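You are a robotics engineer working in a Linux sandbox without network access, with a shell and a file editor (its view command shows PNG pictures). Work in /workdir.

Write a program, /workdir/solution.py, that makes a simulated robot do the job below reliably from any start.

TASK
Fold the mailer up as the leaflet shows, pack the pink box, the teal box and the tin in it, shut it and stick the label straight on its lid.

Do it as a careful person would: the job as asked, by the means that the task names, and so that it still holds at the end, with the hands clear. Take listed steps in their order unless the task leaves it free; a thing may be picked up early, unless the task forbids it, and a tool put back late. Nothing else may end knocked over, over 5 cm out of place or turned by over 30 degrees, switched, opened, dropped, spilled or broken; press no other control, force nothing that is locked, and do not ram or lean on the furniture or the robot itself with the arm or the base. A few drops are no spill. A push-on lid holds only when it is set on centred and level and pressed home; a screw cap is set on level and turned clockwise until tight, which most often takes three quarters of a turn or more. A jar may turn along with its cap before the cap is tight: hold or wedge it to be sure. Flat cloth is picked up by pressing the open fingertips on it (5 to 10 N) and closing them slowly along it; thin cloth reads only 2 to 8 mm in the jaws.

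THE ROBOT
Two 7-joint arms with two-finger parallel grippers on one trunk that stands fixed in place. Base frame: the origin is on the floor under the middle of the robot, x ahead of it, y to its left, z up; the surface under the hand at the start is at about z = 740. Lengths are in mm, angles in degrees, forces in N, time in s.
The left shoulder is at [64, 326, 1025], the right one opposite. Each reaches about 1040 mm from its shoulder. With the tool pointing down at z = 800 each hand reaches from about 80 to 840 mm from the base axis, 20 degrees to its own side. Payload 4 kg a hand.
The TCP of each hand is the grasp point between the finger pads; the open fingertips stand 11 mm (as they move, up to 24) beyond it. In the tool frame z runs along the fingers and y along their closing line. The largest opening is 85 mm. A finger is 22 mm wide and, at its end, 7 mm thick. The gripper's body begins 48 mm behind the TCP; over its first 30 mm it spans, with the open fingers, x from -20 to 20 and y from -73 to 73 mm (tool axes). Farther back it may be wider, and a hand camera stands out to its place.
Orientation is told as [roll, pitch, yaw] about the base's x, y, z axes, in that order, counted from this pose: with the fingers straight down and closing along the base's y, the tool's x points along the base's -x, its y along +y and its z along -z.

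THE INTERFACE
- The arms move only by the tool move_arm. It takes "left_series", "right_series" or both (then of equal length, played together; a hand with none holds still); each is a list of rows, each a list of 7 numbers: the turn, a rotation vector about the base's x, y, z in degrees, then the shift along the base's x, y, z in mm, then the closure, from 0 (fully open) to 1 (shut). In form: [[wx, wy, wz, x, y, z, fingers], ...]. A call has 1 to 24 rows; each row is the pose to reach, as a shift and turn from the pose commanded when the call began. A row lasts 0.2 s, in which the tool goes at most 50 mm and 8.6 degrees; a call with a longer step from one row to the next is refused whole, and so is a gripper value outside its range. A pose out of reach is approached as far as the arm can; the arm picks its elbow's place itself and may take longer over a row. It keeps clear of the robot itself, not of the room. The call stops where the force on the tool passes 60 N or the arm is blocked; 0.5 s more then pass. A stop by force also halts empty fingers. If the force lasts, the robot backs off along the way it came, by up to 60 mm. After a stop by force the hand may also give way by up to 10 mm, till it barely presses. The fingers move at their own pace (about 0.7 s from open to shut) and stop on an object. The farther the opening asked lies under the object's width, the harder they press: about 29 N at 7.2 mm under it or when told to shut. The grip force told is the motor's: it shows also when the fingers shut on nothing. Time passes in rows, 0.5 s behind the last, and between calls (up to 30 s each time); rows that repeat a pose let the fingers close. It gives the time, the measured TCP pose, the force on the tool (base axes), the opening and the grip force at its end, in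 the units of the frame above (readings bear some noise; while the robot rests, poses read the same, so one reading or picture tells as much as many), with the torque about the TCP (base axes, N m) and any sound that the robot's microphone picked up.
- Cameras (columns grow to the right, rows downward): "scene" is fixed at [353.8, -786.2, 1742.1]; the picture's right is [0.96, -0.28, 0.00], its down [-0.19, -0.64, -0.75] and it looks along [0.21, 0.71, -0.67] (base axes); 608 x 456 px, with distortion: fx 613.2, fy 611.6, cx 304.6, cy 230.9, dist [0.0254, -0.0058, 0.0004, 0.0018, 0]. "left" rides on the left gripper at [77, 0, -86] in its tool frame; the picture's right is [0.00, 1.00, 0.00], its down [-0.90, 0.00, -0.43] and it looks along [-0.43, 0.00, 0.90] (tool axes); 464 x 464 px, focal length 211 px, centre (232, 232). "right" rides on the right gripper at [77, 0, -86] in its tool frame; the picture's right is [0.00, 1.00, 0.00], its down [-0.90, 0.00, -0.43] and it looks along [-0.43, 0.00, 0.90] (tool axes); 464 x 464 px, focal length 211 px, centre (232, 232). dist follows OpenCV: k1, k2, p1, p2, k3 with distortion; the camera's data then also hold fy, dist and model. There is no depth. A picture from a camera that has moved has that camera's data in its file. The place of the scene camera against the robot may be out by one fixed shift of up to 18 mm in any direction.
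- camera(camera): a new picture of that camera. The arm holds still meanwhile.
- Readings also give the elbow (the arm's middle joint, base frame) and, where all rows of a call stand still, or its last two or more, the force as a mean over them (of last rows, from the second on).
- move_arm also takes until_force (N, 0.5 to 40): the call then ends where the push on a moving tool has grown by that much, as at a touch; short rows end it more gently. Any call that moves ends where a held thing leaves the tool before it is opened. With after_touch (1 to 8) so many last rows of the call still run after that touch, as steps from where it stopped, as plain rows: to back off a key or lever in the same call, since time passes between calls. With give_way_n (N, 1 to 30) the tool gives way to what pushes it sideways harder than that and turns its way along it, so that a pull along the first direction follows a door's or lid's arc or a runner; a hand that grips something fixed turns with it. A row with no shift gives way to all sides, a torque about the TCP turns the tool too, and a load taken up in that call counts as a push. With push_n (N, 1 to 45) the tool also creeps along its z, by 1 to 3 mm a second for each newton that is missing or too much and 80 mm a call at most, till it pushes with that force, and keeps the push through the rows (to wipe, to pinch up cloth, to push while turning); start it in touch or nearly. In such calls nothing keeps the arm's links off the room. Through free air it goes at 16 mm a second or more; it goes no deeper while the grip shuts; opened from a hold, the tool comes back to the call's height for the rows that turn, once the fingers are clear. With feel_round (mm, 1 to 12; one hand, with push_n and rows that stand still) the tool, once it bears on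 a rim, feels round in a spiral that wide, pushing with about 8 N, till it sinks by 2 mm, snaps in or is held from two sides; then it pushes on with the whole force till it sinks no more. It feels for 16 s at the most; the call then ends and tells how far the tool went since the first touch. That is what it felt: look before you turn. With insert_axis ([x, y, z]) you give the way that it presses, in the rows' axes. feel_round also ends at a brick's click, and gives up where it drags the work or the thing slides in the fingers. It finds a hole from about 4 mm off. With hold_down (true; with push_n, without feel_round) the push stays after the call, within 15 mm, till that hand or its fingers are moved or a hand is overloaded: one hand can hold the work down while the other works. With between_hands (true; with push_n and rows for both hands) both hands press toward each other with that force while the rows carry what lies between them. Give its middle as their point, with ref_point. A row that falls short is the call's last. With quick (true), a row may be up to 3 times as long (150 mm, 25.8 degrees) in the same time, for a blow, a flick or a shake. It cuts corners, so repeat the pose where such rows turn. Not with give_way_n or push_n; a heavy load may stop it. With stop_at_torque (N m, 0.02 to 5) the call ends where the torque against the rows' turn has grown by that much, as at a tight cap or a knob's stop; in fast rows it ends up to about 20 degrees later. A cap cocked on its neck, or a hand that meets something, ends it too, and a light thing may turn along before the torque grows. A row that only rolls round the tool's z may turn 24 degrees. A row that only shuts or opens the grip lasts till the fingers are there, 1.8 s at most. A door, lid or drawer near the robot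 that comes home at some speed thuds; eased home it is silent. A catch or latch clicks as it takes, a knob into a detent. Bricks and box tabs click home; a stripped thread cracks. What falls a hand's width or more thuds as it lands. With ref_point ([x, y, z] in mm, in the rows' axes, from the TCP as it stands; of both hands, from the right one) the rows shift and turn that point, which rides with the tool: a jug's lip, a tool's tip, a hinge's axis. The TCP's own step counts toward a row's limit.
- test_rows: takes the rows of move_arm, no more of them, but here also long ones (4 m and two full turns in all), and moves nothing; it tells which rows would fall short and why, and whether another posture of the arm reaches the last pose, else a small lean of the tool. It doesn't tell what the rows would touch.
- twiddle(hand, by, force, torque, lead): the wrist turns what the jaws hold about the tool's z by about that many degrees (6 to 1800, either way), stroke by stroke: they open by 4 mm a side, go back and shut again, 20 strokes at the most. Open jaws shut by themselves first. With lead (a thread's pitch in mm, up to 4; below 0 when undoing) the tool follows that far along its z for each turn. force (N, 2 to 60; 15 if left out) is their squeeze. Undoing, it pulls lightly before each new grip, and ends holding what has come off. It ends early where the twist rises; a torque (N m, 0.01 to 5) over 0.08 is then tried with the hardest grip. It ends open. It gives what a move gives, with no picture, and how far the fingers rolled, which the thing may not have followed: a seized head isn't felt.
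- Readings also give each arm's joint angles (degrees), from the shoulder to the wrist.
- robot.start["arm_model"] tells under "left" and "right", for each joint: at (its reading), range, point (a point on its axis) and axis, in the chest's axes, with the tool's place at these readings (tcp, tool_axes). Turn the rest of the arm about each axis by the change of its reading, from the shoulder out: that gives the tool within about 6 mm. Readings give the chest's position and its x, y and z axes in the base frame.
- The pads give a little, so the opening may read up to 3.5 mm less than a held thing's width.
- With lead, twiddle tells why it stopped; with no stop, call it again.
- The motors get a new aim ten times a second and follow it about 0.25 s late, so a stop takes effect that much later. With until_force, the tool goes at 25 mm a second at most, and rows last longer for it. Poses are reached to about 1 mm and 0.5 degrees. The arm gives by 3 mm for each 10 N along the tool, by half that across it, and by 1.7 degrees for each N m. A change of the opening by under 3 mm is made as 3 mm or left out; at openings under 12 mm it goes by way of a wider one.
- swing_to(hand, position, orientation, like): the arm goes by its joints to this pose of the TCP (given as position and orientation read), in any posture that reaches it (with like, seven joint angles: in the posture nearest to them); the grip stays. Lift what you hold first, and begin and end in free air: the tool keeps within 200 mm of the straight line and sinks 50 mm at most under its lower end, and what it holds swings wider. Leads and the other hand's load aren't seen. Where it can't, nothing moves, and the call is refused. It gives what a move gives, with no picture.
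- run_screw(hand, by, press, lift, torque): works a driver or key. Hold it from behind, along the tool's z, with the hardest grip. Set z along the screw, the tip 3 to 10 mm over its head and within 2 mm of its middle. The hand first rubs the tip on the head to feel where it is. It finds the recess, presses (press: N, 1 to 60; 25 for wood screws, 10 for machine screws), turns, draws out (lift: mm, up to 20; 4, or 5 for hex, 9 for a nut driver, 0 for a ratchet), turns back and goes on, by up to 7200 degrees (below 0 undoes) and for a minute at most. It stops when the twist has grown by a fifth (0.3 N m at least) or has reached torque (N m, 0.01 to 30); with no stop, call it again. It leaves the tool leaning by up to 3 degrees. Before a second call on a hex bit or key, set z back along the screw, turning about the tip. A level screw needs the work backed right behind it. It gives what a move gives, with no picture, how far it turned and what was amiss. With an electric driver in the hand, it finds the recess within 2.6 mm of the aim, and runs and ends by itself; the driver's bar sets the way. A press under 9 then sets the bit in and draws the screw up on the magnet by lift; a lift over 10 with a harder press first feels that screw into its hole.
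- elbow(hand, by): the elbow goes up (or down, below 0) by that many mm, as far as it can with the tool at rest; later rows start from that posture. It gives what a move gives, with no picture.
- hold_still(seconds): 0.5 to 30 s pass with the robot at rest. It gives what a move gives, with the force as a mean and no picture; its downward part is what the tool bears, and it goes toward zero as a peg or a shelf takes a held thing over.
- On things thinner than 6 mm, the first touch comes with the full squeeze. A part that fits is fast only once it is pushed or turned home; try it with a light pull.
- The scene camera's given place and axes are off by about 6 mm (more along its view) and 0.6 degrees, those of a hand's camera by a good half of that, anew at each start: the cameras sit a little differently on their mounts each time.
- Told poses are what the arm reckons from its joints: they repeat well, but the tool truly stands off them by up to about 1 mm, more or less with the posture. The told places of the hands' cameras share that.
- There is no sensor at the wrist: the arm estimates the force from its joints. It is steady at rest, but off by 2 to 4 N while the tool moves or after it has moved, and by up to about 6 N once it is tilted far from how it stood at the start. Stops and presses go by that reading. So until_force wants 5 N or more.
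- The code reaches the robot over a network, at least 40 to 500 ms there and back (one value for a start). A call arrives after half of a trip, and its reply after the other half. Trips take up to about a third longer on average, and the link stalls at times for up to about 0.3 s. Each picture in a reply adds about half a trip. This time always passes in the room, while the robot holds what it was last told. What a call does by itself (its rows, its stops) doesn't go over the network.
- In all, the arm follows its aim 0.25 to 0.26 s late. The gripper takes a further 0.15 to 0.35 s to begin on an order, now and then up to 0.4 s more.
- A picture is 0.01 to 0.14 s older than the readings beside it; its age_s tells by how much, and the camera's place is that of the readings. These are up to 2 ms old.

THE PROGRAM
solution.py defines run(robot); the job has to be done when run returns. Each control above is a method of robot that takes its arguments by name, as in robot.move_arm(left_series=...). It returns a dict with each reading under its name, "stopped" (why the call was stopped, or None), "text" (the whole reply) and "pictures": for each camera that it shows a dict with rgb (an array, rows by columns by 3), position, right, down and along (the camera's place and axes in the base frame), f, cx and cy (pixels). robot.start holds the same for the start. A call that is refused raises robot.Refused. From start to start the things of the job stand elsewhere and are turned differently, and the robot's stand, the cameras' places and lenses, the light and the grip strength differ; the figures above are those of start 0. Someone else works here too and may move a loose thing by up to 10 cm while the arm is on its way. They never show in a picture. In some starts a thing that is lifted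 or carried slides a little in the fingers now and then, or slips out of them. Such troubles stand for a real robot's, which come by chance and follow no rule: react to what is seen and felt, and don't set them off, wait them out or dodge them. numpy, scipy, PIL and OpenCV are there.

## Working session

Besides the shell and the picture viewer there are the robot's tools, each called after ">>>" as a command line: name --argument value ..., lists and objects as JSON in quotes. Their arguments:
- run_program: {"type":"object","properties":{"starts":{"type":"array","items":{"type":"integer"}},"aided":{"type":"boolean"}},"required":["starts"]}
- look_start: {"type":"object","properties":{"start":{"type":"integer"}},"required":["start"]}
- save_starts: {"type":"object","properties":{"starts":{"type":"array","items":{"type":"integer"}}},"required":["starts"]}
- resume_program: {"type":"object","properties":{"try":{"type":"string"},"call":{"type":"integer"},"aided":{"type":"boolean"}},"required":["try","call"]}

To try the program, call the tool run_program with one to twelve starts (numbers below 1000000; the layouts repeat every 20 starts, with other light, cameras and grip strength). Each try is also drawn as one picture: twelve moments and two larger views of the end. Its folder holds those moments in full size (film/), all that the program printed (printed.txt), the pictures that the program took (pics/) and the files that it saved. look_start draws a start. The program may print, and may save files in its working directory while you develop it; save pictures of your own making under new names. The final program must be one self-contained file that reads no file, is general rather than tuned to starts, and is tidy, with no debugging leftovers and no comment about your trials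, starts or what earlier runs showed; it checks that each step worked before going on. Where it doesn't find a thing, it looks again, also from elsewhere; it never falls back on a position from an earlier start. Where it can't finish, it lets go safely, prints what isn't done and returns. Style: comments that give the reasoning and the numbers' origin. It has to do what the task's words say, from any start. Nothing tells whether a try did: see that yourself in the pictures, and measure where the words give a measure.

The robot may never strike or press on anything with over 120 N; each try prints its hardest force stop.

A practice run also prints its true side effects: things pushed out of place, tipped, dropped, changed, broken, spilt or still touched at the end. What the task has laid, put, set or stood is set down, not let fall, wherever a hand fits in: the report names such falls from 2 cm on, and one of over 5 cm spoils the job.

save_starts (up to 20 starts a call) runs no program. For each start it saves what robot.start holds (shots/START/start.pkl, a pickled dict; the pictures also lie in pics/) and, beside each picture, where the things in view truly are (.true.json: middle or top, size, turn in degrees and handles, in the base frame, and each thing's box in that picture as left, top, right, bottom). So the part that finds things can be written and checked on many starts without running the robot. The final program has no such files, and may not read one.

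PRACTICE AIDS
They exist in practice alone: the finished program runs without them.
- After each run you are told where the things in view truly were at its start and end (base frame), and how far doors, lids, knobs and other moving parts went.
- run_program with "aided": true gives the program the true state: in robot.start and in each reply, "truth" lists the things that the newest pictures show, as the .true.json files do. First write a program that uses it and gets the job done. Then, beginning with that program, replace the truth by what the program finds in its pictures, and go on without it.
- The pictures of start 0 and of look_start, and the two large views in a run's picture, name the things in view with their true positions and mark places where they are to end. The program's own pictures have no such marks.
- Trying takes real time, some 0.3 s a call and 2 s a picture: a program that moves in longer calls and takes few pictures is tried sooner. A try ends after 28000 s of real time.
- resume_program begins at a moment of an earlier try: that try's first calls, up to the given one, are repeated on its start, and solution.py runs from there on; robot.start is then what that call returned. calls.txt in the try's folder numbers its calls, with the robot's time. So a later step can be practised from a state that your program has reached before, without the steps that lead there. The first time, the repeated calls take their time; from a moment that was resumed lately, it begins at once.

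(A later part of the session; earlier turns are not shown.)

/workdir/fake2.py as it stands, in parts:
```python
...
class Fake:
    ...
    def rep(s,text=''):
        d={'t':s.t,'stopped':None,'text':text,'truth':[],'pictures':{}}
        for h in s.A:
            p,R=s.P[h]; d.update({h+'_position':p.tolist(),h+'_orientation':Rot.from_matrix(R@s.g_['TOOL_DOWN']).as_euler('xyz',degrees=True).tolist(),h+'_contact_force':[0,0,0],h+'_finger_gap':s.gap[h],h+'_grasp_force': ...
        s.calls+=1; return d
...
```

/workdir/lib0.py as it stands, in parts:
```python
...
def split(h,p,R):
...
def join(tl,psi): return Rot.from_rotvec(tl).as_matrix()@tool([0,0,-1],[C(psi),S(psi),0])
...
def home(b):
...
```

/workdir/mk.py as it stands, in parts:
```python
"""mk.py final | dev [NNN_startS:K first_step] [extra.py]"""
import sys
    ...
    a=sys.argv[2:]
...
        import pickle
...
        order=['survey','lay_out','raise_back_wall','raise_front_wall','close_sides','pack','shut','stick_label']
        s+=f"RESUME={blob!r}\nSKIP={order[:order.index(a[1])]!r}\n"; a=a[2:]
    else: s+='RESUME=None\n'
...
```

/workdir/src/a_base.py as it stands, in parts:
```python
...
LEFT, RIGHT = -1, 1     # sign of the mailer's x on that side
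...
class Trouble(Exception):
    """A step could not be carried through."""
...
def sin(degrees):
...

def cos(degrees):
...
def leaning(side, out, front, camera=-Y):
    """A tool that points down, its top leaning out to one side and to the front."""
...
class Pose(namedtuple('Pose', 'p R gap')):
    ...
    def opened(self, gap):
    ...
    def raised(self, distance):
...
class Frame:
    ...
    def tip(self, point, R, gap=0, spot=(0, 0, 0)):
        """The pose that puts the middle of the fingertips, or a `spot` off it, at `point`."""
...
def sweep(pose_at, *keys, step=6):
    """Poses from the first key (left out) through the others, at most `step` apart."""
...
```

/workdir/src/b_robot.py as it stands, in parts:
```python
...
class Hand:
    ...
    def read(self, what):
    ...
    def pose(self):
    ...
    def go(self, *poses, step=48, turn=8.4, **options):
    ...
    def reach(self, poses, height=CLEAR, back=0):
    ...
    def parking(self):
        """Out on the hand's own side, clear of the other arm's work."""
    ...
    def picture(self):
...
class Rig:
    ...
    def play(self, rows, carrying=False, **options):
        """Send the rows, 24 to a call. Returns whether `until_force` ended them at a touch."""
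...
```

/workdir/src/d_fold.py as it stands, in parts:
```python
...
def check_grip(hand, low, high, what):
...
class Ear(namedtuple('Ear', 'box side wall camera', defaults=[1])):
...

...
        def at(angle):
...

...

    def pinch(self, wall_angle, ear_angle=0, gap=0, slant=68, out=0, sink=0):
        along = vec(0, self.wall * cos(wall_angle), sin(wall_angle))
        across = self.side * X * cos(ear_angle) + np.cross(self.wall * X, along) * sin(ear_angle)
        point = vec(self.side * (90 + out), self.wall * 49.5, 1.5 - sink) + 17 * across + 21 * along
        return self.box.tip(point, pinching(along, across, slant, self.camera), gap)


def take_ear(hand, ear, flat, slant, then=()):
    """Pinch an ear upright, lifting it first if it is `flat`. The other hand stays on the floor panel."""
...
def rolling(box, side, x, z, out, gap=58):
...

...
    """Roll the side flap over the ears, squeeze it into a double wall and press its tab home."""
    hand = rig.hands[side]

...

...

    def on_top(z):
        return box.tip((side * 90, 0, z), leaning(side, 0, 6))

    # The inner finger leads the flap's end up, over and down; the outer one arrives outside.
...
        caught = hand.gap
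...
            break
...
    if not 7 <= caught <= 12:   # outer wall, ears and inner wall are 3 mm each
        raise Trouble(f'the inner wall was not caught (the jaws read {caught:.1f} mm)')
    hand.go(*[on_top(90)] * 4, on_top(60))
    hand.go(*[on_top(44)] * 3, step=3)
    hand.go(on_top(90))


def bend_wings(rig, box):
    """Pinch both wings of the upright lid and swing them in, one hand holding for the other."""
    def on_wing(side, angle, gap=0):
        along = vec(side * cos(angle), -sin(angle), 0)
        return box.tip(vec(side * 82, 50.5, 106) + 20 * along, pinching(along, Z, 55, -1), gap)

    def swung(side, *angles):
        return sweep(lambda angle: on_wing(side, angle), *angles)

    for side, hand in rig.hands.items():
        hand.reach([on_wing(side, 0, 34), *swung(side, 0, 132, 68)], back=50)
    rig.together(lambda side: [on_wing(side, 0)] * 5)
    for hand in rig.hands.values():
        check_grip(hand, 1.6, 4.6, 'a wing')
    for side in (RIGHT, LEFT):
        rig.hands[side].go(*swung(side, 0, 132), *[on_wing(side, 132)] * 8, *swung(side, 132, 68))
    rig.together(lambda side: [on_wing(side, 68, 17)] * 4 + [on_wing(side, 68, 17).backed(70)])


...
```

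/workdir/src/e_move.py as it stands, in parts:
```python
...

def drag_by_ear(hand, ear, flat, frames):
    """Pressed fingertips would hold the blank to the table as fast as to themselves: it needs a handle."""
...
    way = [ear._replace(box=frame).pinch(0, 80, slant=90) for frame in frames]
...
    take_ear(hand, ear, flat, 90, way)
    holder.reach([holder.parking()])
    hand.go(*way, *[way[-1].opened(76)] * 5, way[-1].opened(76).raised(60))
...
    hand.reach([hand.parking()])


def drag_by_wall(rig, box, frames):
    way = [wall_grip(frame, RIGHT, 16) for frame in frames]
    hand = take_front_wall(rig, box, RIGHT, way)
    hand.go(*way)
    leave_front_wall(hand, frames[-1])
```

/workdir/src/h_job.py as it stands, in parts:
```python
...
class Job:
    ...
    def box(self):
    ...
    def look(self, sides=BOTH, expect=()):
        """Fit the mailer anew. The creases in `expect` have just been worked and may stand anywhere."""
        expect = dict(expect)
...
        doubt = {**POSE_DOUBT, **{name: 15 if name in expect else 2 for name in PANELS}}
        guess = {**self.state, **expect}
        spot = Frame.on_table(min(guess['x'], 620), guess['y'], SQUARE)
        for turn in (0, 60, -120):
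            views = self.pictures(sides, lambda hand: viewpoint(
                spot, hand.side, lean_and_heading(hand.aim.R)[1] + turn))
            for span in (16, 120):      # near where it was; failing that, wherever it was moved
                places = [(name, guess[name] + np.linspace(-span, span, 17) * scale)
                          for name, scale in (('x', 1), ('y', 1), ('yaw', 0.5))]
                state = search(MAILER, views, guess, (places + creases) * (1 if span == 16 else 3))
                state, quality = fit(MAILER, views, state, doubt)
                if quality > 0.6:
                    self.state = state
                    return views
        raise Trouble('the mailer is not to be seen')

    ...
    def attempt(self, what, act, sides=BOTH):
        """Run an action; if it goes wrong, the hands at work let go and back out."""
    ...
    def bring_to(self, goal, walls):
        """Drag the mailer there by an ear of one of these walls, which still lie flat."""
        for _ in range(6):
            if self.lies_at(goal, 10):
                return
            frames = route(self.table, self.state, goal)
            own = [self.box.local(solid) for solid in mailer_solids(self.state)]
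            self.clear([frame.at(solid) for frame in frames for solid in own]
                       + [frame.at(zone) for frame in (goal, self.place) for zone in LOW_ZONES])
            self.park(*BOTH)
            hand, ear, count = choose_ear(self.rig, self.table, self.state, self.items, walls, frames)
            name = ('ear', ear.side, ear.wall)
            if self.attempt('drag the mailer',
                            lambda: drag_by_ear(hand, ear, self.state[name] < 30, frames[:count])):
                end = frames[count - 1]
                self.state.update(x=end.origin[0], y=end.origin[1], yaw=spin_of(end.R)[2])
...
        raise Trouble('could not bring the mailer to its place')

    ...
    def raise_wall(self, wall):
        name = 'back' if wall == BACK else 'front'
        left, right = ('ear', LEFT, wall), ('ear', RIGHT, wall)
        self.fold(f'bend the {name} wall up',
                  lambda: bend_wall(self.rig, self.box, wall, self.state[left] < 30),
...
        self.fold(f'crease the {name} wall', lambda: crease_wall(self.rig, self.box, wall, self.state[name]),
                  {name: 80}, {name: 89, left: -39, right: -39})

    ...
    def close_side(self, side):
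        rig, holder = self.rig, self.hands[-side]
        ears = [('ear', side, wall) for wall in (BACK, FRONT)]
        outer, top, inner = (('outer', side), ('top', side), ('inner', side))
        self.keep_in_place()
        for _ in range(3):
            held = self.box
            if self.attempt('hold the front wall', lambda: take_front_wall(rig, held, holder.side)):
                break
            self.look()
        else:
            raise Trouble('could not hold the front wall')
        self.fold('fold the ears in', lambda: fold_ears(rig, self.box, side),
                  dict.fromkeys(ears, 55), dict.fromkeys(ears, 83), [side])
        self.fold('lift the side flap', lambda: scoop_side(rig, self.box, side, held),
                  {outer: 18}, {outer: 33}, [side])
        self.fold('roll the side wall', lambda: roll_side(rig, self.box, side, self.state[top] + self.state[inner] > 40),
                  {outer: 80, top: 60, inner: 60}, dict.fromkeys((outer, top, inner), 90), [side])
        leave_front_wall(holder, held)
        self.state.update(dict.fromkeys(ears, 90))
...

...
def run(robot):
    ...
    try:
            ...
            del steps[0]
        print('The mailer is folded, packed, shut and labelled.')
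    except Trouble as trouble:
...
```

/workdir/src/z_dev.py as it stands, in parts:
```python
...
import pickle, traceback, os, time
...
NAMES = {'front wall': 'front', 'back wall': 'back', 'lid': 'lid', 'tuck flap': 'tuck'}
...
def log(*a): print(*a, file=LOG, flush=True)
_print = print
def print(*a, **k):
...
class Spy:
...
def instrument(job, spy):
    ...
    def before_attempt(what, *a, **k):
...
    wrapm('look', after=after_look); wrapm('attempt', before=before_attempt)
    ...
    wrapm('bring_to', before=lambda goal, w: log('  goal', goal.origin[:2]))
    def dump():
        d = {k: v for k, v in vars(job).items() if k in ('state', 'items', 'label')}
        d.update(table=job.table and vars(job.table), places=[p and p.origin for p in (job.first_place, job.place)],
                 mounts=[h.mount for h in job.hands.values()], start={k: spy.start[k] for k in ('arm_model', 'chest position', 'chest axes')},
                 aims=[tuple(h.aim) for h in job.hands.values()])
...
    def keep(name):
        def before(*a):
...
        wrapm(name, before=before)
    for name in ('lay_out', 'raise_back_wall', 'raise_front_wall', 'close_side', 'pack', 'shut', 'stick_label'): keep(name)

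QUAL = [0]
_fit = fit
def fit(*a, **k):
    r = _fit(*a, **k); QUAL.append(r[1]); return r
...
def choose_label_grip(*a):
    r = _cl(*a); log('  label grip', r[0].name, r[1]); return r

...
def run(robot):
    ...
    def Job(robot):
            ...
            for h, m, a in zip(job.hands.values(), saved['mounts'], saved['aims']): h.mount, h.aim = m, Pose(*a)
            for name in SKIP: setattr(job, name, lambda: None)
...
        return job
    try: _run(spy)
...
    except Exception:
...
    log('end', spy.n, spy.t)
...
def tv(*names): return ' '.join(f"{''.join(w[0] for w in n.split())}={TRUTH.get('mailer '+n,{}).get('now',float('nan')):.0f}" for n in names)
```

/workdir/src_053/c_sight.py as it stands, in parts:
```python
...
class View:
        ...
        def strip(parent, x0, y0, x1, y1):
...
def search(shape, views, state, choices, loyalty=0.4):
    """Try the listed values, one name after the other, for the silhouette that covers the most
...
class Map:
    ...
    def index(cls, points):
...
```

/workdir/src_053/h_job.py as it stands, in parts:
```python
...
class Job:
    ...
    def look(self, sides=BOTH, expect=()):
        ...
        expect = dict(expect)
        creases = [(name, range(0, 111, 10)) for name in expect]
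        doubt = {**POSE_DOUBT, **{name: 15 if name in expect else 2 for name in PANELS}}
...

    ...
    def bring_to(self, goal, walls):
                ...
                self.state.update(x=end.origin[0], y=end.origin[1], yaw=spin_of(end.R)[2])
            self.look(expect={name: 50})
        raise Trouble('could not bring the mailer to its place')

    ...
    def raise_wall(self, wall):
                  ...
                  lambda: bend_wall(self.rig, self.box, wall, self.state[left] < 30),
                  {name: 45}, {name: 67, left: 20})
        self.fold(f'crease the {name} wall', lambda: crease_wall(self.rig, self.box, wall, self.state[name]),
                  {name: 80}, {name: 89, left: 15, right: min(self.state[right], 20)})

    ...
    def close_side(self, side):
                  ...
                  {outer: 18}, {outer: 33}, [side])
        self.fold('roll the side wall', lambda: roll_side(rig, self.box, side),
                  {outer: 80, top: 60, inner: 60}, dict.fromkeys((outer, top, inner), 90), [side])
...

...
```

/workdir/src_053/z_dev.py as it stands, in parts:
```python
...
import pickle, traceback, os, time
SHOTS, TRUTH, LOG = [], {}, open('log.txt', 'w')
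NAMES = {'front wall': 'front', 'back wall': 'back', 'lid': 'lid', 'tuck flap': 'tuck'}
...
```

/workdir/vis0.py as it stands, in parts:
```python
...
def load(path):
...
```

```bash
cd /workdir && cat > ed.py <<'EOF'
def sub(f,a,b):
    f=f if '/' in f else __import__('glob').glob(f'/workdir/src/{f}_*.py')[0]
    s=open(f).read(); assert s.count(a)==1,(f,a,s.count(a)); open(f,'w').write(s.replace(a,b))
def between(f,a,b,new):
    f=__import__('glob').glob(f'/workdir/src/{f}_*.py')[0]
    s=open(f).read(); assert s.count(a)==1,(f,a,s.count(a)); i=s.index(a); j=s.index(b,i+1) if b else len(s); open(f,'w').write(s[:i]+new+s[j:])
EOF
python3 - <<'EOF'
from ed import *
between('d','def roll_side(','def bend_wings','''def roll_side(rig, box, side, curled):
    """Roll the side flap over the ears, squeeze it into a double wall and press its tab home."""
    hand = rig.hands[side]

    def keys(*rows):
        return [rolling(box, side, *row) for row in rows]

    def astride(z, gap):
        return box.tip((side * 91.5, -2, z), leaning(side, 0, 5), gap)

    def on_top(z):
        return box.tip((side * 90, 0, z), leaning(side, 0, 6))

    # The inner finger leads the flap's end up, over and down; the outer one arrives outside.
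    # A flap that is `curled` from an earlier roll is stood up by the outer finger instead.
    up = (keys((135, 74, 25), (100, 70, 25), (62, 68, 25)) if curled else
          keys((200, 46, 25), *[(99.7 + 92 * cos(a) + 1.5 * sin(a), 92 * sin(a) - 1.5 * cos(a) - 1.5, 25)
                                for a in (33, 42, 52, 62, 72, 82, 90)], (80, 88, 25), (64, 77, 25)))
    over = keys((57, 67, 22), (57, 56, 18), (58, 46, 12), (60, 36, 6), (61, 23, 0))
    hand.reach(up + over, 130)
    hand.go(*up[1:], step=8)
    hand.go(*over, *[astride(22, 38)] * 3, step=6, turn=4)
    # The tab scrapes over the floor on its last 15 mm: a low grip that lifts a little eases it.
    for lift in (3, 6):
        hand.go(*[astride(12, 32)] * 3, *[astride(12, 20)] * 2, *[astride(12 + lift, 0)] * 7)
        caught = hand.gap
        if not 12 < caught < 25:
            break
    hand.go(*[astride(15, 34)] * 5, astride(90, 34))
    if not 7 <= caught <= 12:   # outer wall, ears and inner wall are 3 mm each
        raise Trouble(f'the inner wall was not caught (the jaws read {caught:.1f} mm)')
    hand.go(*[on_top(90)] * 4, on_top(60))
    hand.go(*[on_top(44)] * 3, step=3)
    hand.go(on_top(90))


''')
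sub('d','''    def pinch(self, wall_angle''','''    def flattening(self):
        """The shut fingertips' edge takes a raised ear down again, 30 mm from its crease."""
        def at(angle):
            return self.box.tip((self.side * (83 + 30 * cos(angle)), self.wall * 69, 3 + 30 * sin(angle)),
                                leaning(self.side, 0, 0, self.camera * self.wall * Y))

        return [*[at(70).raised(35)] * 4, *sweep(at, 70, -6, step=10), *[at(-6)] * 8, at(0).raised(60)]

    def pinch(self, wall_angle''')
between('e','def drag_by_ear','def drag_by_wall','''def drag_by_ear(hand, ear, flat, frames):
    """Pressed fingertips would hold the blank to the table as fast as to themselves: it needs a handle."""
    holder, there = hand.rig.hands[-hand.side], ear._replace(box=frames[-1])
    # As the jaws open, the ear springs back against one of them and sets the blank back by 8 mm.
    way = [ear._replace(box=frame).pinch(0, 80, slant=90) for frame in frames]
    way.append(there.pinch(0, 80, slant=90, out=8))
    take_ear(hand, ear, flat, 90, way)
    holder.reach([holder.parking()])
    hand.go(*way, *[way[-1].opened(76)] * 5, way[-1].opened(76).raised(60))
    if ear.side == RIGHT:   # left raised, it would prop its wall off the floor panel
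        hand.go(*there.flattening(), step=15)
    hand.reach([hand.parking()])


''')
sub('h',"self.look(expect={name: 50})","self.look(expect={name: 45 if ear.side == LEFT else 13})")
sub('h',"creases = [(name, range(0, 111, 10)) for name in expect]","creases = [(name, np.arange(min(0, angle - 10), 111, 10)) for name, angle in expect.items()]")
sub('h',"{name: 45}, {name: 67, left: 20})","{name: 45}, {name: 67, left: 13})")
sub('h',"{name: 89, left: 15, right: min(self.state[right], 20)})","{name: 89, left: -39, right: -39})")
sub('h',"lambda: roll_side(rig, self.box, side),","lambda: roll_side(rig, self.box, side, self.state[top] + self.state[inner] > 40),")
# dev harness: save the job before every attempt; an experiment may replace the steps
sub('z','''    def keep(name):
        def before(*a):
            log(f'== {name} {a} #{spy.n} t={spy.t:.0f}')
            d = {k: v for k, v in vars(job).items() if k in ('state', 'items', 'label')}
            d.update(table=job.table and vars(job.table), places=[p and p.origin for p in (job.first_place, job.place)],
                     mounts=[h.mount for h in job.hands.values()], start={k: spy.start[k] for k in ('arm_model', 'chest position', 'chest axes')},
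                     aims=[tuple(h.aim) for h in job.hands.values()])
            pickle.dump(d, open(f'at_{spy.n}.pkl', 'wb'))
''','''    def dump():
        d = {k: v for k, v in vars(job).items() if k in ('state', 'items', 'label')}
        d.update(table=job.table and vars(job.table), places=[p and p.origin for p in (job.first_place, job.place)],
                 mounts=[h.mount for h in job.hands.values()], start={k: spy.start[k] for k in ('arm_model', 'chest position', 'chest axes')},
                 aims=[tuple(h.aim) for h in job.hands.values()])
        AT[spy.n] = pickle.dumps({**d, 'table': None}); AT['table'] = d['table']
    def keep(name):
        def before(*a):
            log(f'== {name} {a} #{spy.n} t={spy.t:.0f}'); dump()
''')
sub('z',"spy.tag = what; log(what, f'#{spy.n}')","spy.tag = what; log(what, f'#{spy.n}'); dump()")
sub('z',"SHOTS, TRUTH, LOG = [], {}, open('log.txt', 'w')","SHOTS, TRUTH, AT, LOG, EXPERIMENT = [], {}, {}, open('log.txt', 'w'), None")
sub('z',"            for name in SKIP: setattr(job, name, lambda: None)\n","            for name in SKIP: setattr(job, name, lambda: None)\n        if EXPERIMENT: EXPERIMENT(job); raise SystemExit\n")
sub('z',"    except Exception:\n        log(traceback.format_exc()); _print(traceback.format_exc()[-600:])","    except SystemExit: pass\n    except Exception:\n        log('CRASH', traceback.format_exc()); _print('CRASH', traceback.format_exc()[-200:])")
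sub('z',"    pickle.dump(SHOTS, open('shots.pkl', 'wb'))","    pickle.dump(SHOTS, open('shots.pkl', 'wb')); pickle.dump(AT, open('at.pkl', 'wb'))\ndef tv(*names): return ' '.join(f\"{''.join(w[0] for w in n.split())}={TRUTH.get('mailer '+n,{}).get('now',float('nan')):.0f}\" for n in names)")
s=open('mk.py').read()
s=s.replace('''    if a and a[0].endswith('.pkl'):''','''    if a and '_start' in a[0]:
        import pickle
        r,k=a[0].split(':'); A=pickle.load(open(f'/workdir/runs/{r}/at.pkl','rb')); blob=pickle.dumps({**pickle.loads(A[int(k)]),'table':A['table']})''').replace("{open(a[0],'rb').read()!r}","{blob!r}").replace('[at.pkl first_step]','[NNN_startS:K first_step]')
open('mk.py','w').write(s)
# the older try: make its moments 155 and 167 available in the new form
import pickle,numpy as np
d=pickle.load(open('runs/054_start1/at_136.pkl','rb')); S=pickle.load(open('runs/054_start1/shots.pkl','rb'))
A={'table':d['table']}
for k in (155,167): A[k]=pickle.dumps({**d,'table':None,'state':[s for s in S if s['n']==k][0]['state']})
pickle.dump(A,open('runs/054_start1/at.pkl','wb'))
EOF
cat > x_roll.py <<'EOF'

def EXPERIMENT(job):
    L,R=job.hands.values(); L.aim=L.pose.opened(60); R.aim=R.pose.opened(0)
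    L.picture(); play=job.rig.play
    def p(*a,**k):
        r=play(*a,**k); log('    ',tv('left outer wall','left wall top','left inner wall','back wall'),(L.read('contact_force')@job.box.R).round(0),L.gap,L.read('grasp_force')); return r
    job.rig.play=p
    job.attempt('roll',lambda: roll_side(job.rig,job.box,LEFT,job.state['top',LEFT]>20),[LEFT])
    job.rig.play=play; job.look([LEFT],dict.fromkeys([(k,LEFT) for k in ('outer','top','inner')],90))
EOF
python3 mk.py dev 054_start1:155 close_sides x_roll.py
```

```text
(no output)
```

>>> resume_program --try "054_start1" --call 155 --aided true

```text
start 1: the program ran to its end; ended at 490 s after 14 calls; force stops 0; side effects: rp mailer front is still touched; picture: runs/056_start1/film.png
truly, at the start (base frame, mm): mailer middle [535.0, -51.0, 741.0], turned 49.0 degrees; pink box middle [531.0, 247.0, 752.0], turned -129.0 degrees; mailer inside top [532.0, -48.0, 743.0], turned 49.0 degrees; teal box middle [380.0, 207.0, 752.0], turned 8.0 degrees; tin middle [755.0, 283.0, 750.0], turned -36.0 degrees; label middle [570.0, -342.0, 816.0], turned -90.0 degrees; mailer right lid wing middle [489.0, 121.0, 741.0], turned to 0.0 degrees (shut 90.0, open 0.0); mailer left wall top middle [439.0, -161.0, 741.0], turned to 0.0 degrees (shut 90.0, open 0.0); mailer left inner wall middle [421.0, -181.0, 741.0], turned to 0.0 degrees (shut 90.0, open 0.0); mailer left outer wall middle [457.0, -140.0, 741.0], turned to -0.0 degrees (shut 90.0, open 0.0); mailer left back ear middle [407.0, -87.0, 741.0], turned to 0.0 degrees (shut 90.0, open 0.0); mailer left front ear middle [516.0, -182.0, 741.0], turned to -0.0 degrees (shut 90.0, open 0.0); mailer right back ear middle [553.0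, 81.0, 741.0], turned to 0.0 degrees (shut 90.0, open 0.0); mailer tuck flap middle [373.0, 91.0, 741.0], turned to -0.0 degrees (shut 90.0, open 0.0); mailer lid middle [424.0, 46.0, 741.0], turned to -0.0 degrees (shut 90.0, open 0.0); mailer left lid wing middle [358.0, -29.0, 741.0], turned to 0.0 degrees (shut 90.0, open 0.0)
truly, at the end (base frame, mm): mailer middle [574.0, 35.0, 742.0], turned -86.0 degrees; pink box middle [530.0, 385.0, 752.0], turned -129.0 degrees; mailer inside top [578.0, 35.0, 743.0], turned -86.0 degrees; teal box middle [432.0, 386.0, 752.0], turned 8.0 degrees; tin middle [755.0, 296.0, 750.0], turned -36.0 degrees; label middle [570.0, -342.0, 816.0], turned -90.0 degrees; mailer front wall middle [524.0, 31.0, 766.0], turned to 89.8 degrees (shut 90.0, open 0.0); mailer right front ear middle [517.0, -75.0, 765.0], turned to -42.7 degrees (shut 90.0, open 0.0); mailer right outer wall middle [582.0, -83.0, 742.0], turned to 0.7 degrees (shut 90.0, open 0.0); mailer back wall middle [624.0, 38.0, 766.0], turned to 88.6 degrees (shut 90.0, open 0.0); mailer right wall top middle [584.0, -111.0, 742.0], turned to 0.1 degrees (shut 90.0, open 0.0); mailer lid middle [625.0, 38.0, 838.0], turned to 0.3 degrees (shut 90.0, open 0.0); mailer right back ear middle [642.0, -69.0, 764.0], turned to -31.7 degrees (shut 90.0, open 0.0); mailer right lid wing middle [632.0, -61.0, 839.0], turned to 0.0 degrees (shut 90.0, open 0.0); mailer left front ear middle [539.0, 122.0, 765.0], turned to 89.4 degrees (shut 90.0, open 0.0); mailer left inner wall middle [568.0, 121.0, 766.0], turned to 85.3 degrees (shut 90.0, open 0.0)
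truly, parts that move: mailer right lid wing turns from 90 (shut) to 0 (open) degrees: 0 at the start, 0 to 0 on the way, 0 at the end; mailer left wall top turns from 90 (shut) to 0 (open) degrees: 0 at the start, 0 to 98.1 on the way, 93.9 at the end; mailer left inner wall turns from 90 (shut) to 0 (open) degrees: 0 at the start, 0 to 109.2 on the way, 85.3 at the end; mailer left outer wall turns from 90 (shut) to 0 (open) degrees: -0 at the start, -0 to 90.5 on the way, 89.4 at the end; mailer left back ear turns from 90 (shut) to 0 (open) degrees: 0 at the start, -35.9 to 146.4 on the way, 89.4 at the end; mailer left front ear turns from 90 (shut) to 0 (open) degrees: -0 at the start, -41 to 148.2 on the way, 89.4 at the end; mailer right back ear turns from 90 (shut) to 0 (open) degrees: 0 at the start, -38.3 to 0 on the way, -31.7 at the end; mailer tuck flap turns from 90 (shut) to 0 (open) degrees: -0 at the start, -0 to 0.3 on the way, 0.3 at the end
```

```bash
cd /workdir; cat runs/056_start1/log.txt | cut -c1-200 | head -30; python3 mk.py dev 054_start1:167 close_sides x_roll.py
```

```text
roll #1
     low=nan lwt=nan liw=nan bw=87 [-1.  1. -1.] 60.5 0.0
   swing left #3
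     low=37 lwt=1 liw=1 bw=87 [-0.  0. -1.] 57.3 0.0
     low=90 lwt=40 liw=13 bw=87 [-5.  1.  1.] 57.6 0.0
     low=88 lwt=98 liw=47 bw=87 [ 0. -1. -0.] 39.0 1.3
     low=90 lwt=71 liw=109 bw=87 [-4.  0. -2.] 9.3 19.7
     low=90 lwt=77 liw=102 bw=87 [-1. -1. -0.] 34.6 0.1
     low=90 lwt=78 liw=101 bw=87 [-0. -0. -1.] 0.0 17.6
   heard #11 click
     low=90 lwt=94 liw=85 bw=87 [-1. -1. 12.] 0.0 17.5
     low=89 lwt=94 liw=85 bw=87 [-1. -1. -1.] 0.0 17.0
  look #14 t=489 q=0.61 574,35,-86 err 0.7,-1.9,0.3  low=93(89) lwt=90(94) liw=90(85) rfe=-1(-43) rbe=-1(-32)
end 14 489.1
```

>>> resume_program --try "054_start1" --call 167 --aided true

```text
start 1: the program ran to its end; ended at 510 s after 12 calls; force stops 0; side effects: rp mailer front is still touched; picture: runs/057_start1/film.png
truly, at the start (base frame, mm): mailer middle [535.0, -51.0, 741.0], turned 49.0 degrees; pink box middle [531.0, 247.0, 752.0], turned -129.0 degrees; mailer inside top [532.0, -48.0, 743.0], turned 49.0 degrees; teal box middle [380.0, 207.0, 752.0], turned 8.0 degrees; tin middle [755.0, 283.0, 750.0], turned -36.0 degrees; label middle [570.0, -342.0, 816.0], turned -90.0 degrees; mailer right lid wing middle [489.0, 121.0, 741.0], turned to 0.0 degrees (shut 90.0, open 0.0); mailer left wall top middle [439.0, -161.0, 741.0], turned to 0.0 degrees (shut 90.0, open 0.0); mailer left inner wall middle [421.0, -181.0, 741.0], turned to 0.0 degrees (shut 90.0, open 0.0); mailer left outer wall middle [457.0, -140.0, 741.0], turned to -0.0 degrees (shut 90.0, open 0.0); mailer left back ear middle [407.0, -87.0, 741.0], turned to 0.0 degrees (shut 90.0, open 0.0); mailer left front ear middle [516.0, -182.0, 741.0], turned to -0.0 degrees (shut 90.0, open 0.0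); mailer right back ear middle [553.0, 81.0, 741.0], turned to 0.0 degrees (shut 90.0, open 0.0); mailer tuck flap middle [373.0, 91.0, 741.0], turned to -0.0 degrees (shut 90.0, open 0.0); mailer lid middle [424.0, 46.0, 741.0], turned to -0.0 degrees (shut 90.0, open 0.0); mailer left lid wing middle [358.0, -29.0, 741.0], turned to 0.0 degrees (shut 90.0, open 0.0)
truly, at the end (base frame, mm): mailer middle [574.0, 34.0, 742.0], turned -86.0 degrees; pink box middle [530.0, 385.0, 752.0], turned -129.0 degrees; mailer inside top [578.0, 34.0, 743.0], turned -86.0 degrees; teal box middle [432.0, 386.0, 752.0], turned 8.0 degrees; tin middle [755.0, 296.0, 750.0], turned -36.0 degrees; label middle [570.0, -342.0, 816.0], turned -90.0 degrees; mailer front wall middle [524.0, 31.0, 766.0], turned to 89.7 degrees (shut 90.0, open 0.0); mailer right front ear middle [517.0, -76.0, 765.0], turned to -42.7 degrees (shut 90.0, open 0.0); mailer right outer wall middle [582.0, -84.0, 742.0], turned to 0.7 degrees (shut 90.0, open 0.0); mailer back wall middle [625.0, 38.0, 766.0], turned to 86.1 degrees (shut 90.0, open 0.0); mailer right wall top middle [584.0, -112.0, 742.0], turned to 0.1 degrees (shut 90.0, open 0.0); mailer lid middle [630.0, 38.0, 838.0], turned to 0.2 degrees (shut 90.0, open 0.0); mailer right back ear middle [643.0, -69.0, 764.0], turned to -31.8 degrees (shut 90.0, open 0.0); mailer left front ear middle [539.0, 123.0, 765.0], turned to 85.6 degrees (shut 90.0, open 0.0); mailer right lid wing middle [637.0, -61.0, 839.0], turned to 0.0 degrees (shut 90.0, open 0.0); mailer right inner wall middle [586.0, -138.0, 742.0], turned to -0.0 degrees (shut 90.0, open 0.0)
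truly, parts that move: mailer right lid wing turns from 90 (shut) to 0 (open) degrees: 0 at the start, 0 to 0 on the way, 0 at the end; mailer left wall top turns from 90 (shut) to 0 (open) degrees: 0 at the start, 0 to 81.8 on the way, 39.9 at the end; mailer left inner wall turns from 90 (shut) to 0 (open) degrees: 0 at the start, 0 to 85.3 on the way, 33.8 at the end; mailer left outer wall turns from 90 (shut) to 0 (open) degrees: -0 at the start, -0 to 89.4 on the way, 49.5 at the end; mailer left back ear turns from 90 (shut) to 0 (open) degrees: 0 at the start, 0 to 89.4 on the way, 83.4 at the end; mailer left front ear turns from 90 (shut) to 0 (open) degrees: -0 at the start, -0 to 89.4 on the way, 85.6 at the end; mailer right back ear turns from 90 (shut) to 0 (open) degrees: 0 at the start, -31.8 to 0 on the way, -31.8 at the end; mailer tuck flap turns from 90 (shut) to 0 (open) degrees: -0 at the start, -0 to 0.2 on the way, 0.2 at the end
While trying to roll: the inner wall was not caught (the jaws read 47.4 mm)
```

```bash
cd /workdir; cat runs/057_start1/log.txt | cut -c1-200 | head -30
```

```text
roll #1
     low=50 lwt=53 liw=45 bw=86 [-1. -0. -2.] 60.2 0.0
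     low=62 lwt=54 liw=45 bw=86 [-3. -0.  5.] 57.9 1.7
     low=65 lwt=27 liw=64 bw=86 [-4. -1.  4.] 46.4 11.9
     low=63 lwt=30 liw=65 bw=86 [-6. -1. 11.] 47.4 15.6
   stop #6 stopped in row 7 (left hand): the held thing left the tool; the commanded pose is now the measured one []
     low=50 lwt=40 liw=34 bw=86 [-2. -0. -1.] 33.9 0.1
     low=50 lwt=40 liw=34 bw=86 [-2. -0. -1.] 33.9 0.1
!! While trying to roll: the inner wall was not caught (the jaws read 47.4 mm)
     low=50 lwt=40 liw=34 bw=86 [-2.  0. -2.] 49.9 0.0
     low=50 lwt=40 liw=34 bw=86 [-1. -0.  0.] 49.9 0.0
     low=50 lwt=40 liw=34 bw=86 [-1.  2. -0.] 49.9 0.0
  look #12 t=510 q=0.72 574,34,-86 err 0.9,-1.0,0.0  low=49(50?) lwt=31(40?) liw=54(34?) rfe=-1(-43) rbe=-1(-32)
end 12 510.1
```

```bash
cd /workdir && python3 - <<'EOF'
from ed import *
between('d',"    # The inner finger leads the flap's end up","    # The tab scrapes",'''    if curled:  # from an earlier roll: the outer finger has to stand it up before the inner one bears
        up = keys((90, 66, 25, 70), (36, 70, 25, 70), (58, 62, 25, 44))
        over = keys((57, 48, 12, 42), (60, 24, 0, 38))
    else:       # the inner finger leads the flap's end up, over and down; the outer one arrives outside
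        up = keys((200, 46, 25), *[(99.7 + 92 * cos(a) + 1.5 * sin(a), 92 * sin(a) - 1.5 * cos(a) - 1.5, 25)
                                   for a in (33, 42, 52, 62, 72, 82, 90)], (80, 88, 25), (64, 77, 25))
        over = keys((57, 67, 22), (57, 56, 18), (58, 46, 12), (60, 36, 6), (61, 23, 0))
    hand.reach(up + over, 130)
    hand.go(*up[1:], step=8)
    hand.go(*over, *[astride(22, 38)] * 3, step=6, turn=4)
''')
EOF
python3 mk.py dev 054_start1:167 close_sides x_roll.py
```

```text
(no output)
```

>>> resume_program --try "054_start1" --call 167 --aided true

```text
start 1: the program ran to its end; ended at 510 s after 11 calls; force stops 0; side effects: rp mailer front is still touched; picture: runs/058_start1/film.png
truly, at the start (base frame, mm): mailer middle [535.0, -51.0, 741.0], turned 49.0 degrees; pink box middle [531.0, 247.0, 752.0], turned -129.0 degrees; mailer inside top [532.0, -48.0, 743.0], turned 49.0 degrees; teal box middle [380.0, 207.0, 752.0], turned 8.0 degrees; tin middle [755.0, 283.0, 750.0], turned -36.0 degrees; label middle [570.0, -342.0, 816.0], turned -90.0 degrees; mailer right lid wing middle [489.0, 121.0, 741.0], turned to 0.0 degrees (shut 90.0, open 0.0); mailer left wall top middle [439.0, -161.0, 741.0], turned to 0.0 degrees (shut 90.0, open 0.0); mailer left inner wall middle [421.0, -181.0, 741.0], turned to 0.0 degrees (shut 90.0, open 0.0); mailer left outer wall middle [457.0, -140.0, 741.0], turned to -0.0 degrees (shut 90.0, open 0.0); mailer left back ear middle [407.0, -87.0, 741.0], turned to 0.0 degrees (shut 90.0, open 0.0); mailer left front ear middle [516.0, -182.0, 741.0], turned to -0.0 degrees (shut 90.0, open 0.0); mailer right back ear middle [553.0, 81.0, 741.0], turned to 0.0 degrees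 (shut 90.0, open 0.0); mailer tuck flap middle [373.0, 91.0, 741.0], turned to -0.0 degrees (shut 90.0, open 0.0); mailer lid middle [424.0, 46.0, 741.0], turned to -0.0 degrees (shut 90.0, open 0.0); mailer left lid wing middle [358.0, -29.0, 741.0], turned to 0.0 degrees (shut 90.0, open 0.0)
truly, at the end (base frame, mm): mailer middle [574.0, 35.0, 742.0], turned -86.0 degrees; pink box middle [530.0, 385.0, 752.0], turned -129.0 degrees; mailer inside top [578.0, 35.0, 743.0], turned -86.0 degrees; teal box middle [432.0, 386.0, 752.0], turned 8.0 degrees; tin middle [755.0, 296.0, 750.0], turned -36.0 degrees; label middle [570.0, -342.0, 816.0], turned -90.0 degrees; mailer front wall middle [524.0, 31.0, 766.0], turned to 89.8 degrees (shut 90.0, open 0.0); mailer right front ear middle [517.0, -75.0, 765.0], turned to -42.7 degrees (shut 90.0, open 0.0); mailer right outer wall middle [582.0, -83.0, 742.0], turned to 0.5 degrees (shut 90.0, open 0.0); mailer back wall middle [624.0, 38.0, 766.0], turned to 86.3 degrees (shut 90.0, open 0.0); mailer right wall top middle [583.0, -111.0, 742.0], turned to 0.1 degrees (shut 90.0, open 0.0); mailer lid middle [629.0, 38.0, 838.0], turned to 0.2 degrees (shut 90.0, open 0.0); mailer right back ear middle [643.0, -69.0, 764.0], turned to -31.8 degrees (shut 90.0, open 0.0); mailer left front ear middle [539.0, 123.0, 765.0], turned to 89.4 degrees (shut 90.0, open 0.0); mailer right lid wing middle [636.0, -61.0, 839.0], turned to 0.0 degrees (shut 90.0, open 0.0); mailer left inner wall middle [568.0, 120.0, 769.0], turned to 107.0 degrees (shut 90.0, open 0.0)
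truly, parts that move: mailer right lid wing turns from 90 (shut) to 0 (open) degrees: 0 at the start, 0 to 0 on the way, 0 at the end; mailer left wall top turns from 90 (shut) to 0 (open) degrees: 0 at the start, 0 to 71.5 on the way, 70.3 at the end; mailer left inner wall turns from 90 (shut) to 0 (open) degrees: 0 at the start, 0 to 110.3 on the way, 107 at the end; mailer left outer wall turns from 90 (shut) to 0 (open) degrees: -0 at the start, -0 to 90 on the way, 89.7 at the end; mailer left back ear turns from 90 (shut) to 0 (open) degrees: 0 at the start, 0 to 89.5 on the way, 89.4 at the end; mailer left front ear turns from 90 (shut) to 0 (open) degrees: -0 at the start, -0 to 89.5 on the way, 89.4 at the end; mailer right back ear turns from 90 (shut) to 0 (open) degrees: 0 at the start, -31.8 to 0 on the way, -31.8 at the end; mailer tuck flap turns from 90 (shut) to 0 (open) degrees: -0 at the start, -0 to -0 on the way, -0 at the end
```

```bash
cd /workdir; cat runs/058_start1/log.txt | cut -c1-200 | head -30
```

```text
roll #1
     low=50 lwt=56 liw=47 bw=86 [-1. -1. -1.] 70.1 0.0
     low=84 lwt=53 liw=44 bw=86 [-2.  2.  0.] 44.5 0.6
     low=87 lwt=72 liw=82 bw=86 [ 0. -2.  0.] 38.1 0.8
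     low=90 lwt=70 liw=110 bw=86 [-3.  1. -1.] 9.3 23.6
     low=90 lwt=70 liw=108 bw=86 [-1.  1. -1.] 34.6 0.0
     low=90 lwt=70 liw=108 bw=86 [-1. -1. -0.] 0.0 18.0
     low=90 lwt=71 liw=107 bw=86 [-2. -4. 17.] 0.0 14.1
     low=90 lwt=70 liw=107 bw=86 [-1. -0. -1.] 0.0 18.2
  look #11 t=509 q=0.60 574,35,-86 err 0.4,-1.8,0.2  low=92(90) lwt=90(70) liw=90(107) rfe=-1(-43) rbe=-1(-32)
end 11 509.4
```

```bash
cd /workdir && python3 - <<'EOF'
from ed import *
between('d',"    # The tab scrapes","def bend_wings",'''    # The tab scrapes over the floor on its last 15 mm: a low grip that lifts a little eases it.
    # Sinking again leads the tab into its slot, and a push on the wall's top clicks it home.
    clicks = rig.clicks
    for lift in (3, 6, 3):
        hand.go(*[astride(12, 32)] * 3, *[astride(12, 20)] * 2, *[astride(12 + lift, 0)] * 7, step=25)
        if 12 < hand.gap < 25:
            continue
        check_grip(hand, 7, 12, 'the inner wall')   # outer wall, ears and inner wall are 3 mm each
        hand.go(*[astride(7, 0)] * 4, *[astride(9, 34)] * 5, astride(90, 34), *[on_top(90)] * 4, on_top(60))
        hand.go(*[on_top(42)] * 3, step=3)
        hand.go(on_top(90), *[astride(90, 34)] * 3)
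        if rig.clicks > clicks:
            return
    raise Trouble('its tab did not click home')


''')
EOF
python3 mk.py dev 054_start1:167 close_sides x_roll.py
```

```text
(no output)
```

>>> resume_program --try "054_start1" --call 167 --aided true

```text
start 1: the program ran to its end; ended at 510 s after 10 calls; force stops 0; side effects: rp mailer front is still touched; picture: runs/059_start1/film.png
truly, at the start (base frame, mm): mailer middle [535.0, -51.0, 741.0], turned 49.0 degrees; pink box middle [531.0, 247.0, 752.0], turned -129.0 degrees; mailer inside top [532.0, -48.0, 743.0], turned 49.0 degrees; teal box middle [380.0, 207.0, 752.0], turned 8.0 degrees; tin middle [755.0, 283.0, 750.0], turned -36.0 degrees; label middle [570.0, -342.0, 816.0], turned -90.0 degrees; mailer right lid wing middle [489.0, 121.0, 741.0], turned to 0.0 degrees (shut 90.0, open 0.0); mailer left wall top middle [439.0, -161.0, 741.0], turned to 0.0 degrees (shut 90.0, open 0.0); mailer left inner wall middle [421.0, -181.0, 741.0], turned to 0.0 degrees (shut 90.0, open 0.0); mailer left outer wall middle [457.0, -140.0, 741.0], turned to -0.0 degrees (shut 90.0, open 0.0); mailer left back ear middle [407.0, -87.0, 741.0], turned to 0.0 degrees (shut 90.0, open 0.0); mailer left front ear middle [516.0, -182.0, 741.0], turned to -0.0 degrees (shut 90.0, open 0.0); mailer right back ear middle [553.0, 81.0, 741.0], turned to 0.0 degrees (shut 90.0, open 0.0); mailer tuck flap middle [373.0, 91.0, 741.0], turned to -0.0 degrees (shut 90.0, open 0.0); mailer lid middle [424.0, 46.0, 741.0], turned to -0.0 degrees (shut 90.0, open 0.0); mailer left lid wing middle [358.0, -29.0, 741.0], turned to 0.0 degrees (shut 90.0, open 0.0)
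truly, at the end (base frame, mm): mailer middle [574.0, 34.0, 742.0], turned -86.0 degrees; pink box middle [530.0, 385.0, 752.0], turned -129.0 degrees; mailer inside top [578.0, 35.0, 743.0], turned -86.0 degrees; teal box middle [432.0, 386.0, 752.0], turned 8.0 degrees; tin middle [755.0, 296.0, 750.0], turned -36.0 degrees; label middle [570.0, -342.0, 816.0], turned -90.0 degrees; mailer front wall middle [524.0, 31.0, 766.0], turned to 89.8 degrees (shut 90.0, open 0.0); mailer right front ear middle [517.0, -75.0, 765.0], turned to -42.7 degrees (shut 90.0, open 0.0); mailer right outer wall middle [582.0, -83.0, 742.0], turned to 0.5 degrees (shut 90.0, open 0.0); mailer back wall middle [624.0, 38.0, 766.0], turned to 88.6 degrees (shut 90.0, open 0.0); mailer right wall top middle [584.0, -111.0, 742.0], turned to 0.1 degrees (shut 90.0, open 0.0); mailer lid middle [625.0, 38.0, 838.0], turned to 0.2 degrees (shut 90.0, open 0.0); mailer right back ear middle [642.0, -69.0, 764.0], turned to -31.8 degrees (shut 90.0, open 0.0); mailer left front ear middle [539.0, 122.0, 765.0], turned to 89.4 degrees (shut 90.0, open 0.0); mailer right lid wing middle [632.0, -61.0, 839.0], turned to 0.0 degrees (shut 90.0, open 0.0); mailer left inner wall middle [568.0, 121.0, 766.0], turned to 86.1 degrees (shut 90.0, open 0.0)
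truly, parts that move: mailer right lid wing turns from 90 (shut) to 0 (open) degrees: 0 at the start, 0 to 0 on the way, 0 at the end; mailer left wall top turns from 90 (shut) to 0 (open) degrees: 0 at the start, 0 to 93 on the way, 93 at the end; mailer left inner wall turns from 90 (shut) to 0 (open) degrees: 0 at the start, 0 to 109.9 on the way, 86.1 at the end; mailer left outer wall turns from 90 (shut) to 0 (open) degrees: -0 at the start, -0 to 90.5 on the way, 89.4 at the end; mailer left back ear turns from 90 (shut) to 0 (open) degrees: 0 at the start, 0 to 90 on the way, 89.4 at the end; mailer left front ear turns from 90 (shut) to 0 (open) degrees: -0 at the start, -0 to 90 on the way, 89.4 at the end; mailer right back ear turns from 90 (shut) to 0 (open) degrees: 0 at the start, -31.8 to 0 on the way, -31.8 at the end; mailer tuck flap turns from 90 (shut) to 0 (open) degrees: -0 at the start, -0 to -0 on the way, -0 at the end
```

```bash
cd /workdir; cat runs/059_start1/log.txt | cut -c1-200 | head -30
```

```text
roll #1
     low=50 lwt=56 liw=47 bw=86 [-1. -0. -1.] 70.1 0.0
     low=84 lwt=53 liw=44 bw=86 [-2.  2. -1.] 44.5 0.6
     low=87 lwt=71 liw=83 bw=86 [ 0. -0.  1.] 38.1 0.9
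     low=90 lwt=70 liw=110 bw=86 [-2. -0. -1.] 9.3 24.1
   grip the inner wall 9.3
     low=90 lwt=76 liw=103 bw=86 [-1. -1. -1.] 0.0 17.8
   heard #7 click
     low=90 lwt=93 liw=86 bw=86 [-2. -4. 18.] 0.0 14.1
     low=89 lwt=93 liw=86 bw=86 [-1.  0. -1.] 33.9 0.1
  look #10 t=510 q=0.62 574,34,-86 err 0.0,-1.3,0.2  low=93(89) lwt=90(93) liw=90(86) rfe=-1(-43) rbe=-1(-32)
end 10 509.6
```

```bash
cd /workdir && cat > sm.py <<'EOF'
"""sm.py NNN : anomalies in the logs of a batch"""
import sys,glob,re,os
for f in sorted(glob.glob(f'/workdir/runs/{sys.argv[1]}_*/log.txt'),key=lambda f:int(f.split('start')[1].split('/')[0])):
    L=open(f).read().split('\n'); out=[]; prev=None; qs=[]; es=[0]; tag=''
    for l in L:
        s=l.strip()
        m=re.search(r'q=([\d.]+)',s); e=re.search(r'err (\S+?),(\S+?),(\S+)',s)
        if m: qs.append(float(m[1]))
        big=e and max(abs(float(e[1])),abs(float(e[2])))>3
        if s.startswith('look') and e: es.append(max(abs(float(e[1])),abs(float(e[2]))))
        if s.startswith(('!!','CRASH','refused','stop','File','in hand')) and 'is folded' not in s or 'Error' in s or big or (m and float(m[1])<0.63) or (s.startswith('heard') and 'click' not in s): out.append(s[:150])
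        elif s.startswith('ear '): out.append(s.replace(', ',',').replace(' of ','/'))
        elif s.startswith('label grip'): out.append(re.sub(r'LabelGrip|skew=|camera=','',s))
        elif s.startswith('on lid'): last=re.sub(r'np.float64|array|\s+',' ',s)
        if l and l[0] not in ' !=' and '#' in l:
            t=l.split(' #')[0]
            if t==prev and 'drag' not in t: out.append('AGAIN '+l)
            prev=t
    end=[l for l in L if l.startswith('end')]
    lid=[re.sub(r'np.float64|array|\s+',' ',l) for l in L if 'on lid' in l][-1:]
    print(f"[{f.split('/')[3]}] {'DONE' if any('is folded' in l for l in L) else 'FAIL'} {end} minq={min(qs or [0])} maxerr={max(es)} sw={sum('swing' in l for l in L)} clicks={sum('click' in l and 'heard' in l for l in L)} {lid}\n    "+' | '.join(out))
EOF
python3 dry.py 18 6 1 | cut -c1-220; python3 mk.py dev
```

```text
18 (533, 30) (563, 30) t=422 n=147 sw=0 cpu=2 tin>675,364; ear l(-1, 1, 1) 7/7; ear l(-1, -1, 1) 2/2; !! While trying to roll the side wall: its tab did not click home; !! While trying to roll the side wall: its tab did 
[]
6 (518, 30) (565, 30) t=490 n=169 sw=4 cpu=4 teal>780,275; tin>530,365; ear l(1, 1, 1) 33/33; ear l(-1, -1, 1) 4/4; !! While trying to roll the side wall: its tab did not click home; !! While trying to roll the side wall
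[('move the teal box aside', 'l'), ('drag the mailer', 'l'), ('bend the back wall up', 'l'), ('roll the side wall', 'l')]
1 (470, 40) (565, 30) t=460 n=160 sw=1 cpu=3 pink>526,378; teal>420,394; ear r(-1, 1, 1) 34/34; ear l(-1, -1, 1) 7/7; !! While trying to roll the side wall: its tab did not click home; !! While trying to roll the side wa
[('bend the back wall up', 'l')]
```

```bash
cd /workdir && sed -i "s/d={'t':s.t,'stopped':None,/d={'t':s.t,'heard':'click','stopped':None,/" fake2.py && python3 dry.py 18 6 1 | cut -c1-220
```

```text
18 (533, 30) (563, 30) t=624 n=213 sw=3 cpu=6 tin>675,364; ear l(-1, 1, 1) 7/7; ear l(-1, -1, 1) 2/2; label r(-15, 1) | low {}
[('pack the teal box', 'l'), ('bend the wings in', 'l'), ('bend the tuck flap', 'r')]
6 (518, 30) (565, 30) t=695 n=237 sw=8 cpu=7 teal>780,275; tin>530,365; ear l(1, 1, 1) 33/33; ear l(-1, -1, 1) 4/4; label r(15, 1) | low {}
[('move the teal box aside', 'l'), ('drag the mailer', 'l'), ('bend the back wall up', 'l'), ('roll the side wall', 'l'), ('pack the pink box', 'l'), ('bend the wings in', 'l'), ('bend the tuck flap', 'r'), ('move the la
1 (470, 40) (565, 30) t=662 n=226 sw=4 cpu=8 pink>526,378; teal>420,394; ear r(-1, 1, 1) 34/34; ear l(-1, -1, 1) 7/7; label r(30, -1) | low {}
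[('bend the back wall up', 'l'), ('fold the ears in', 'r'), ('roll the side wall', 'r'), ('bend the tuck flap', 'r')]
```

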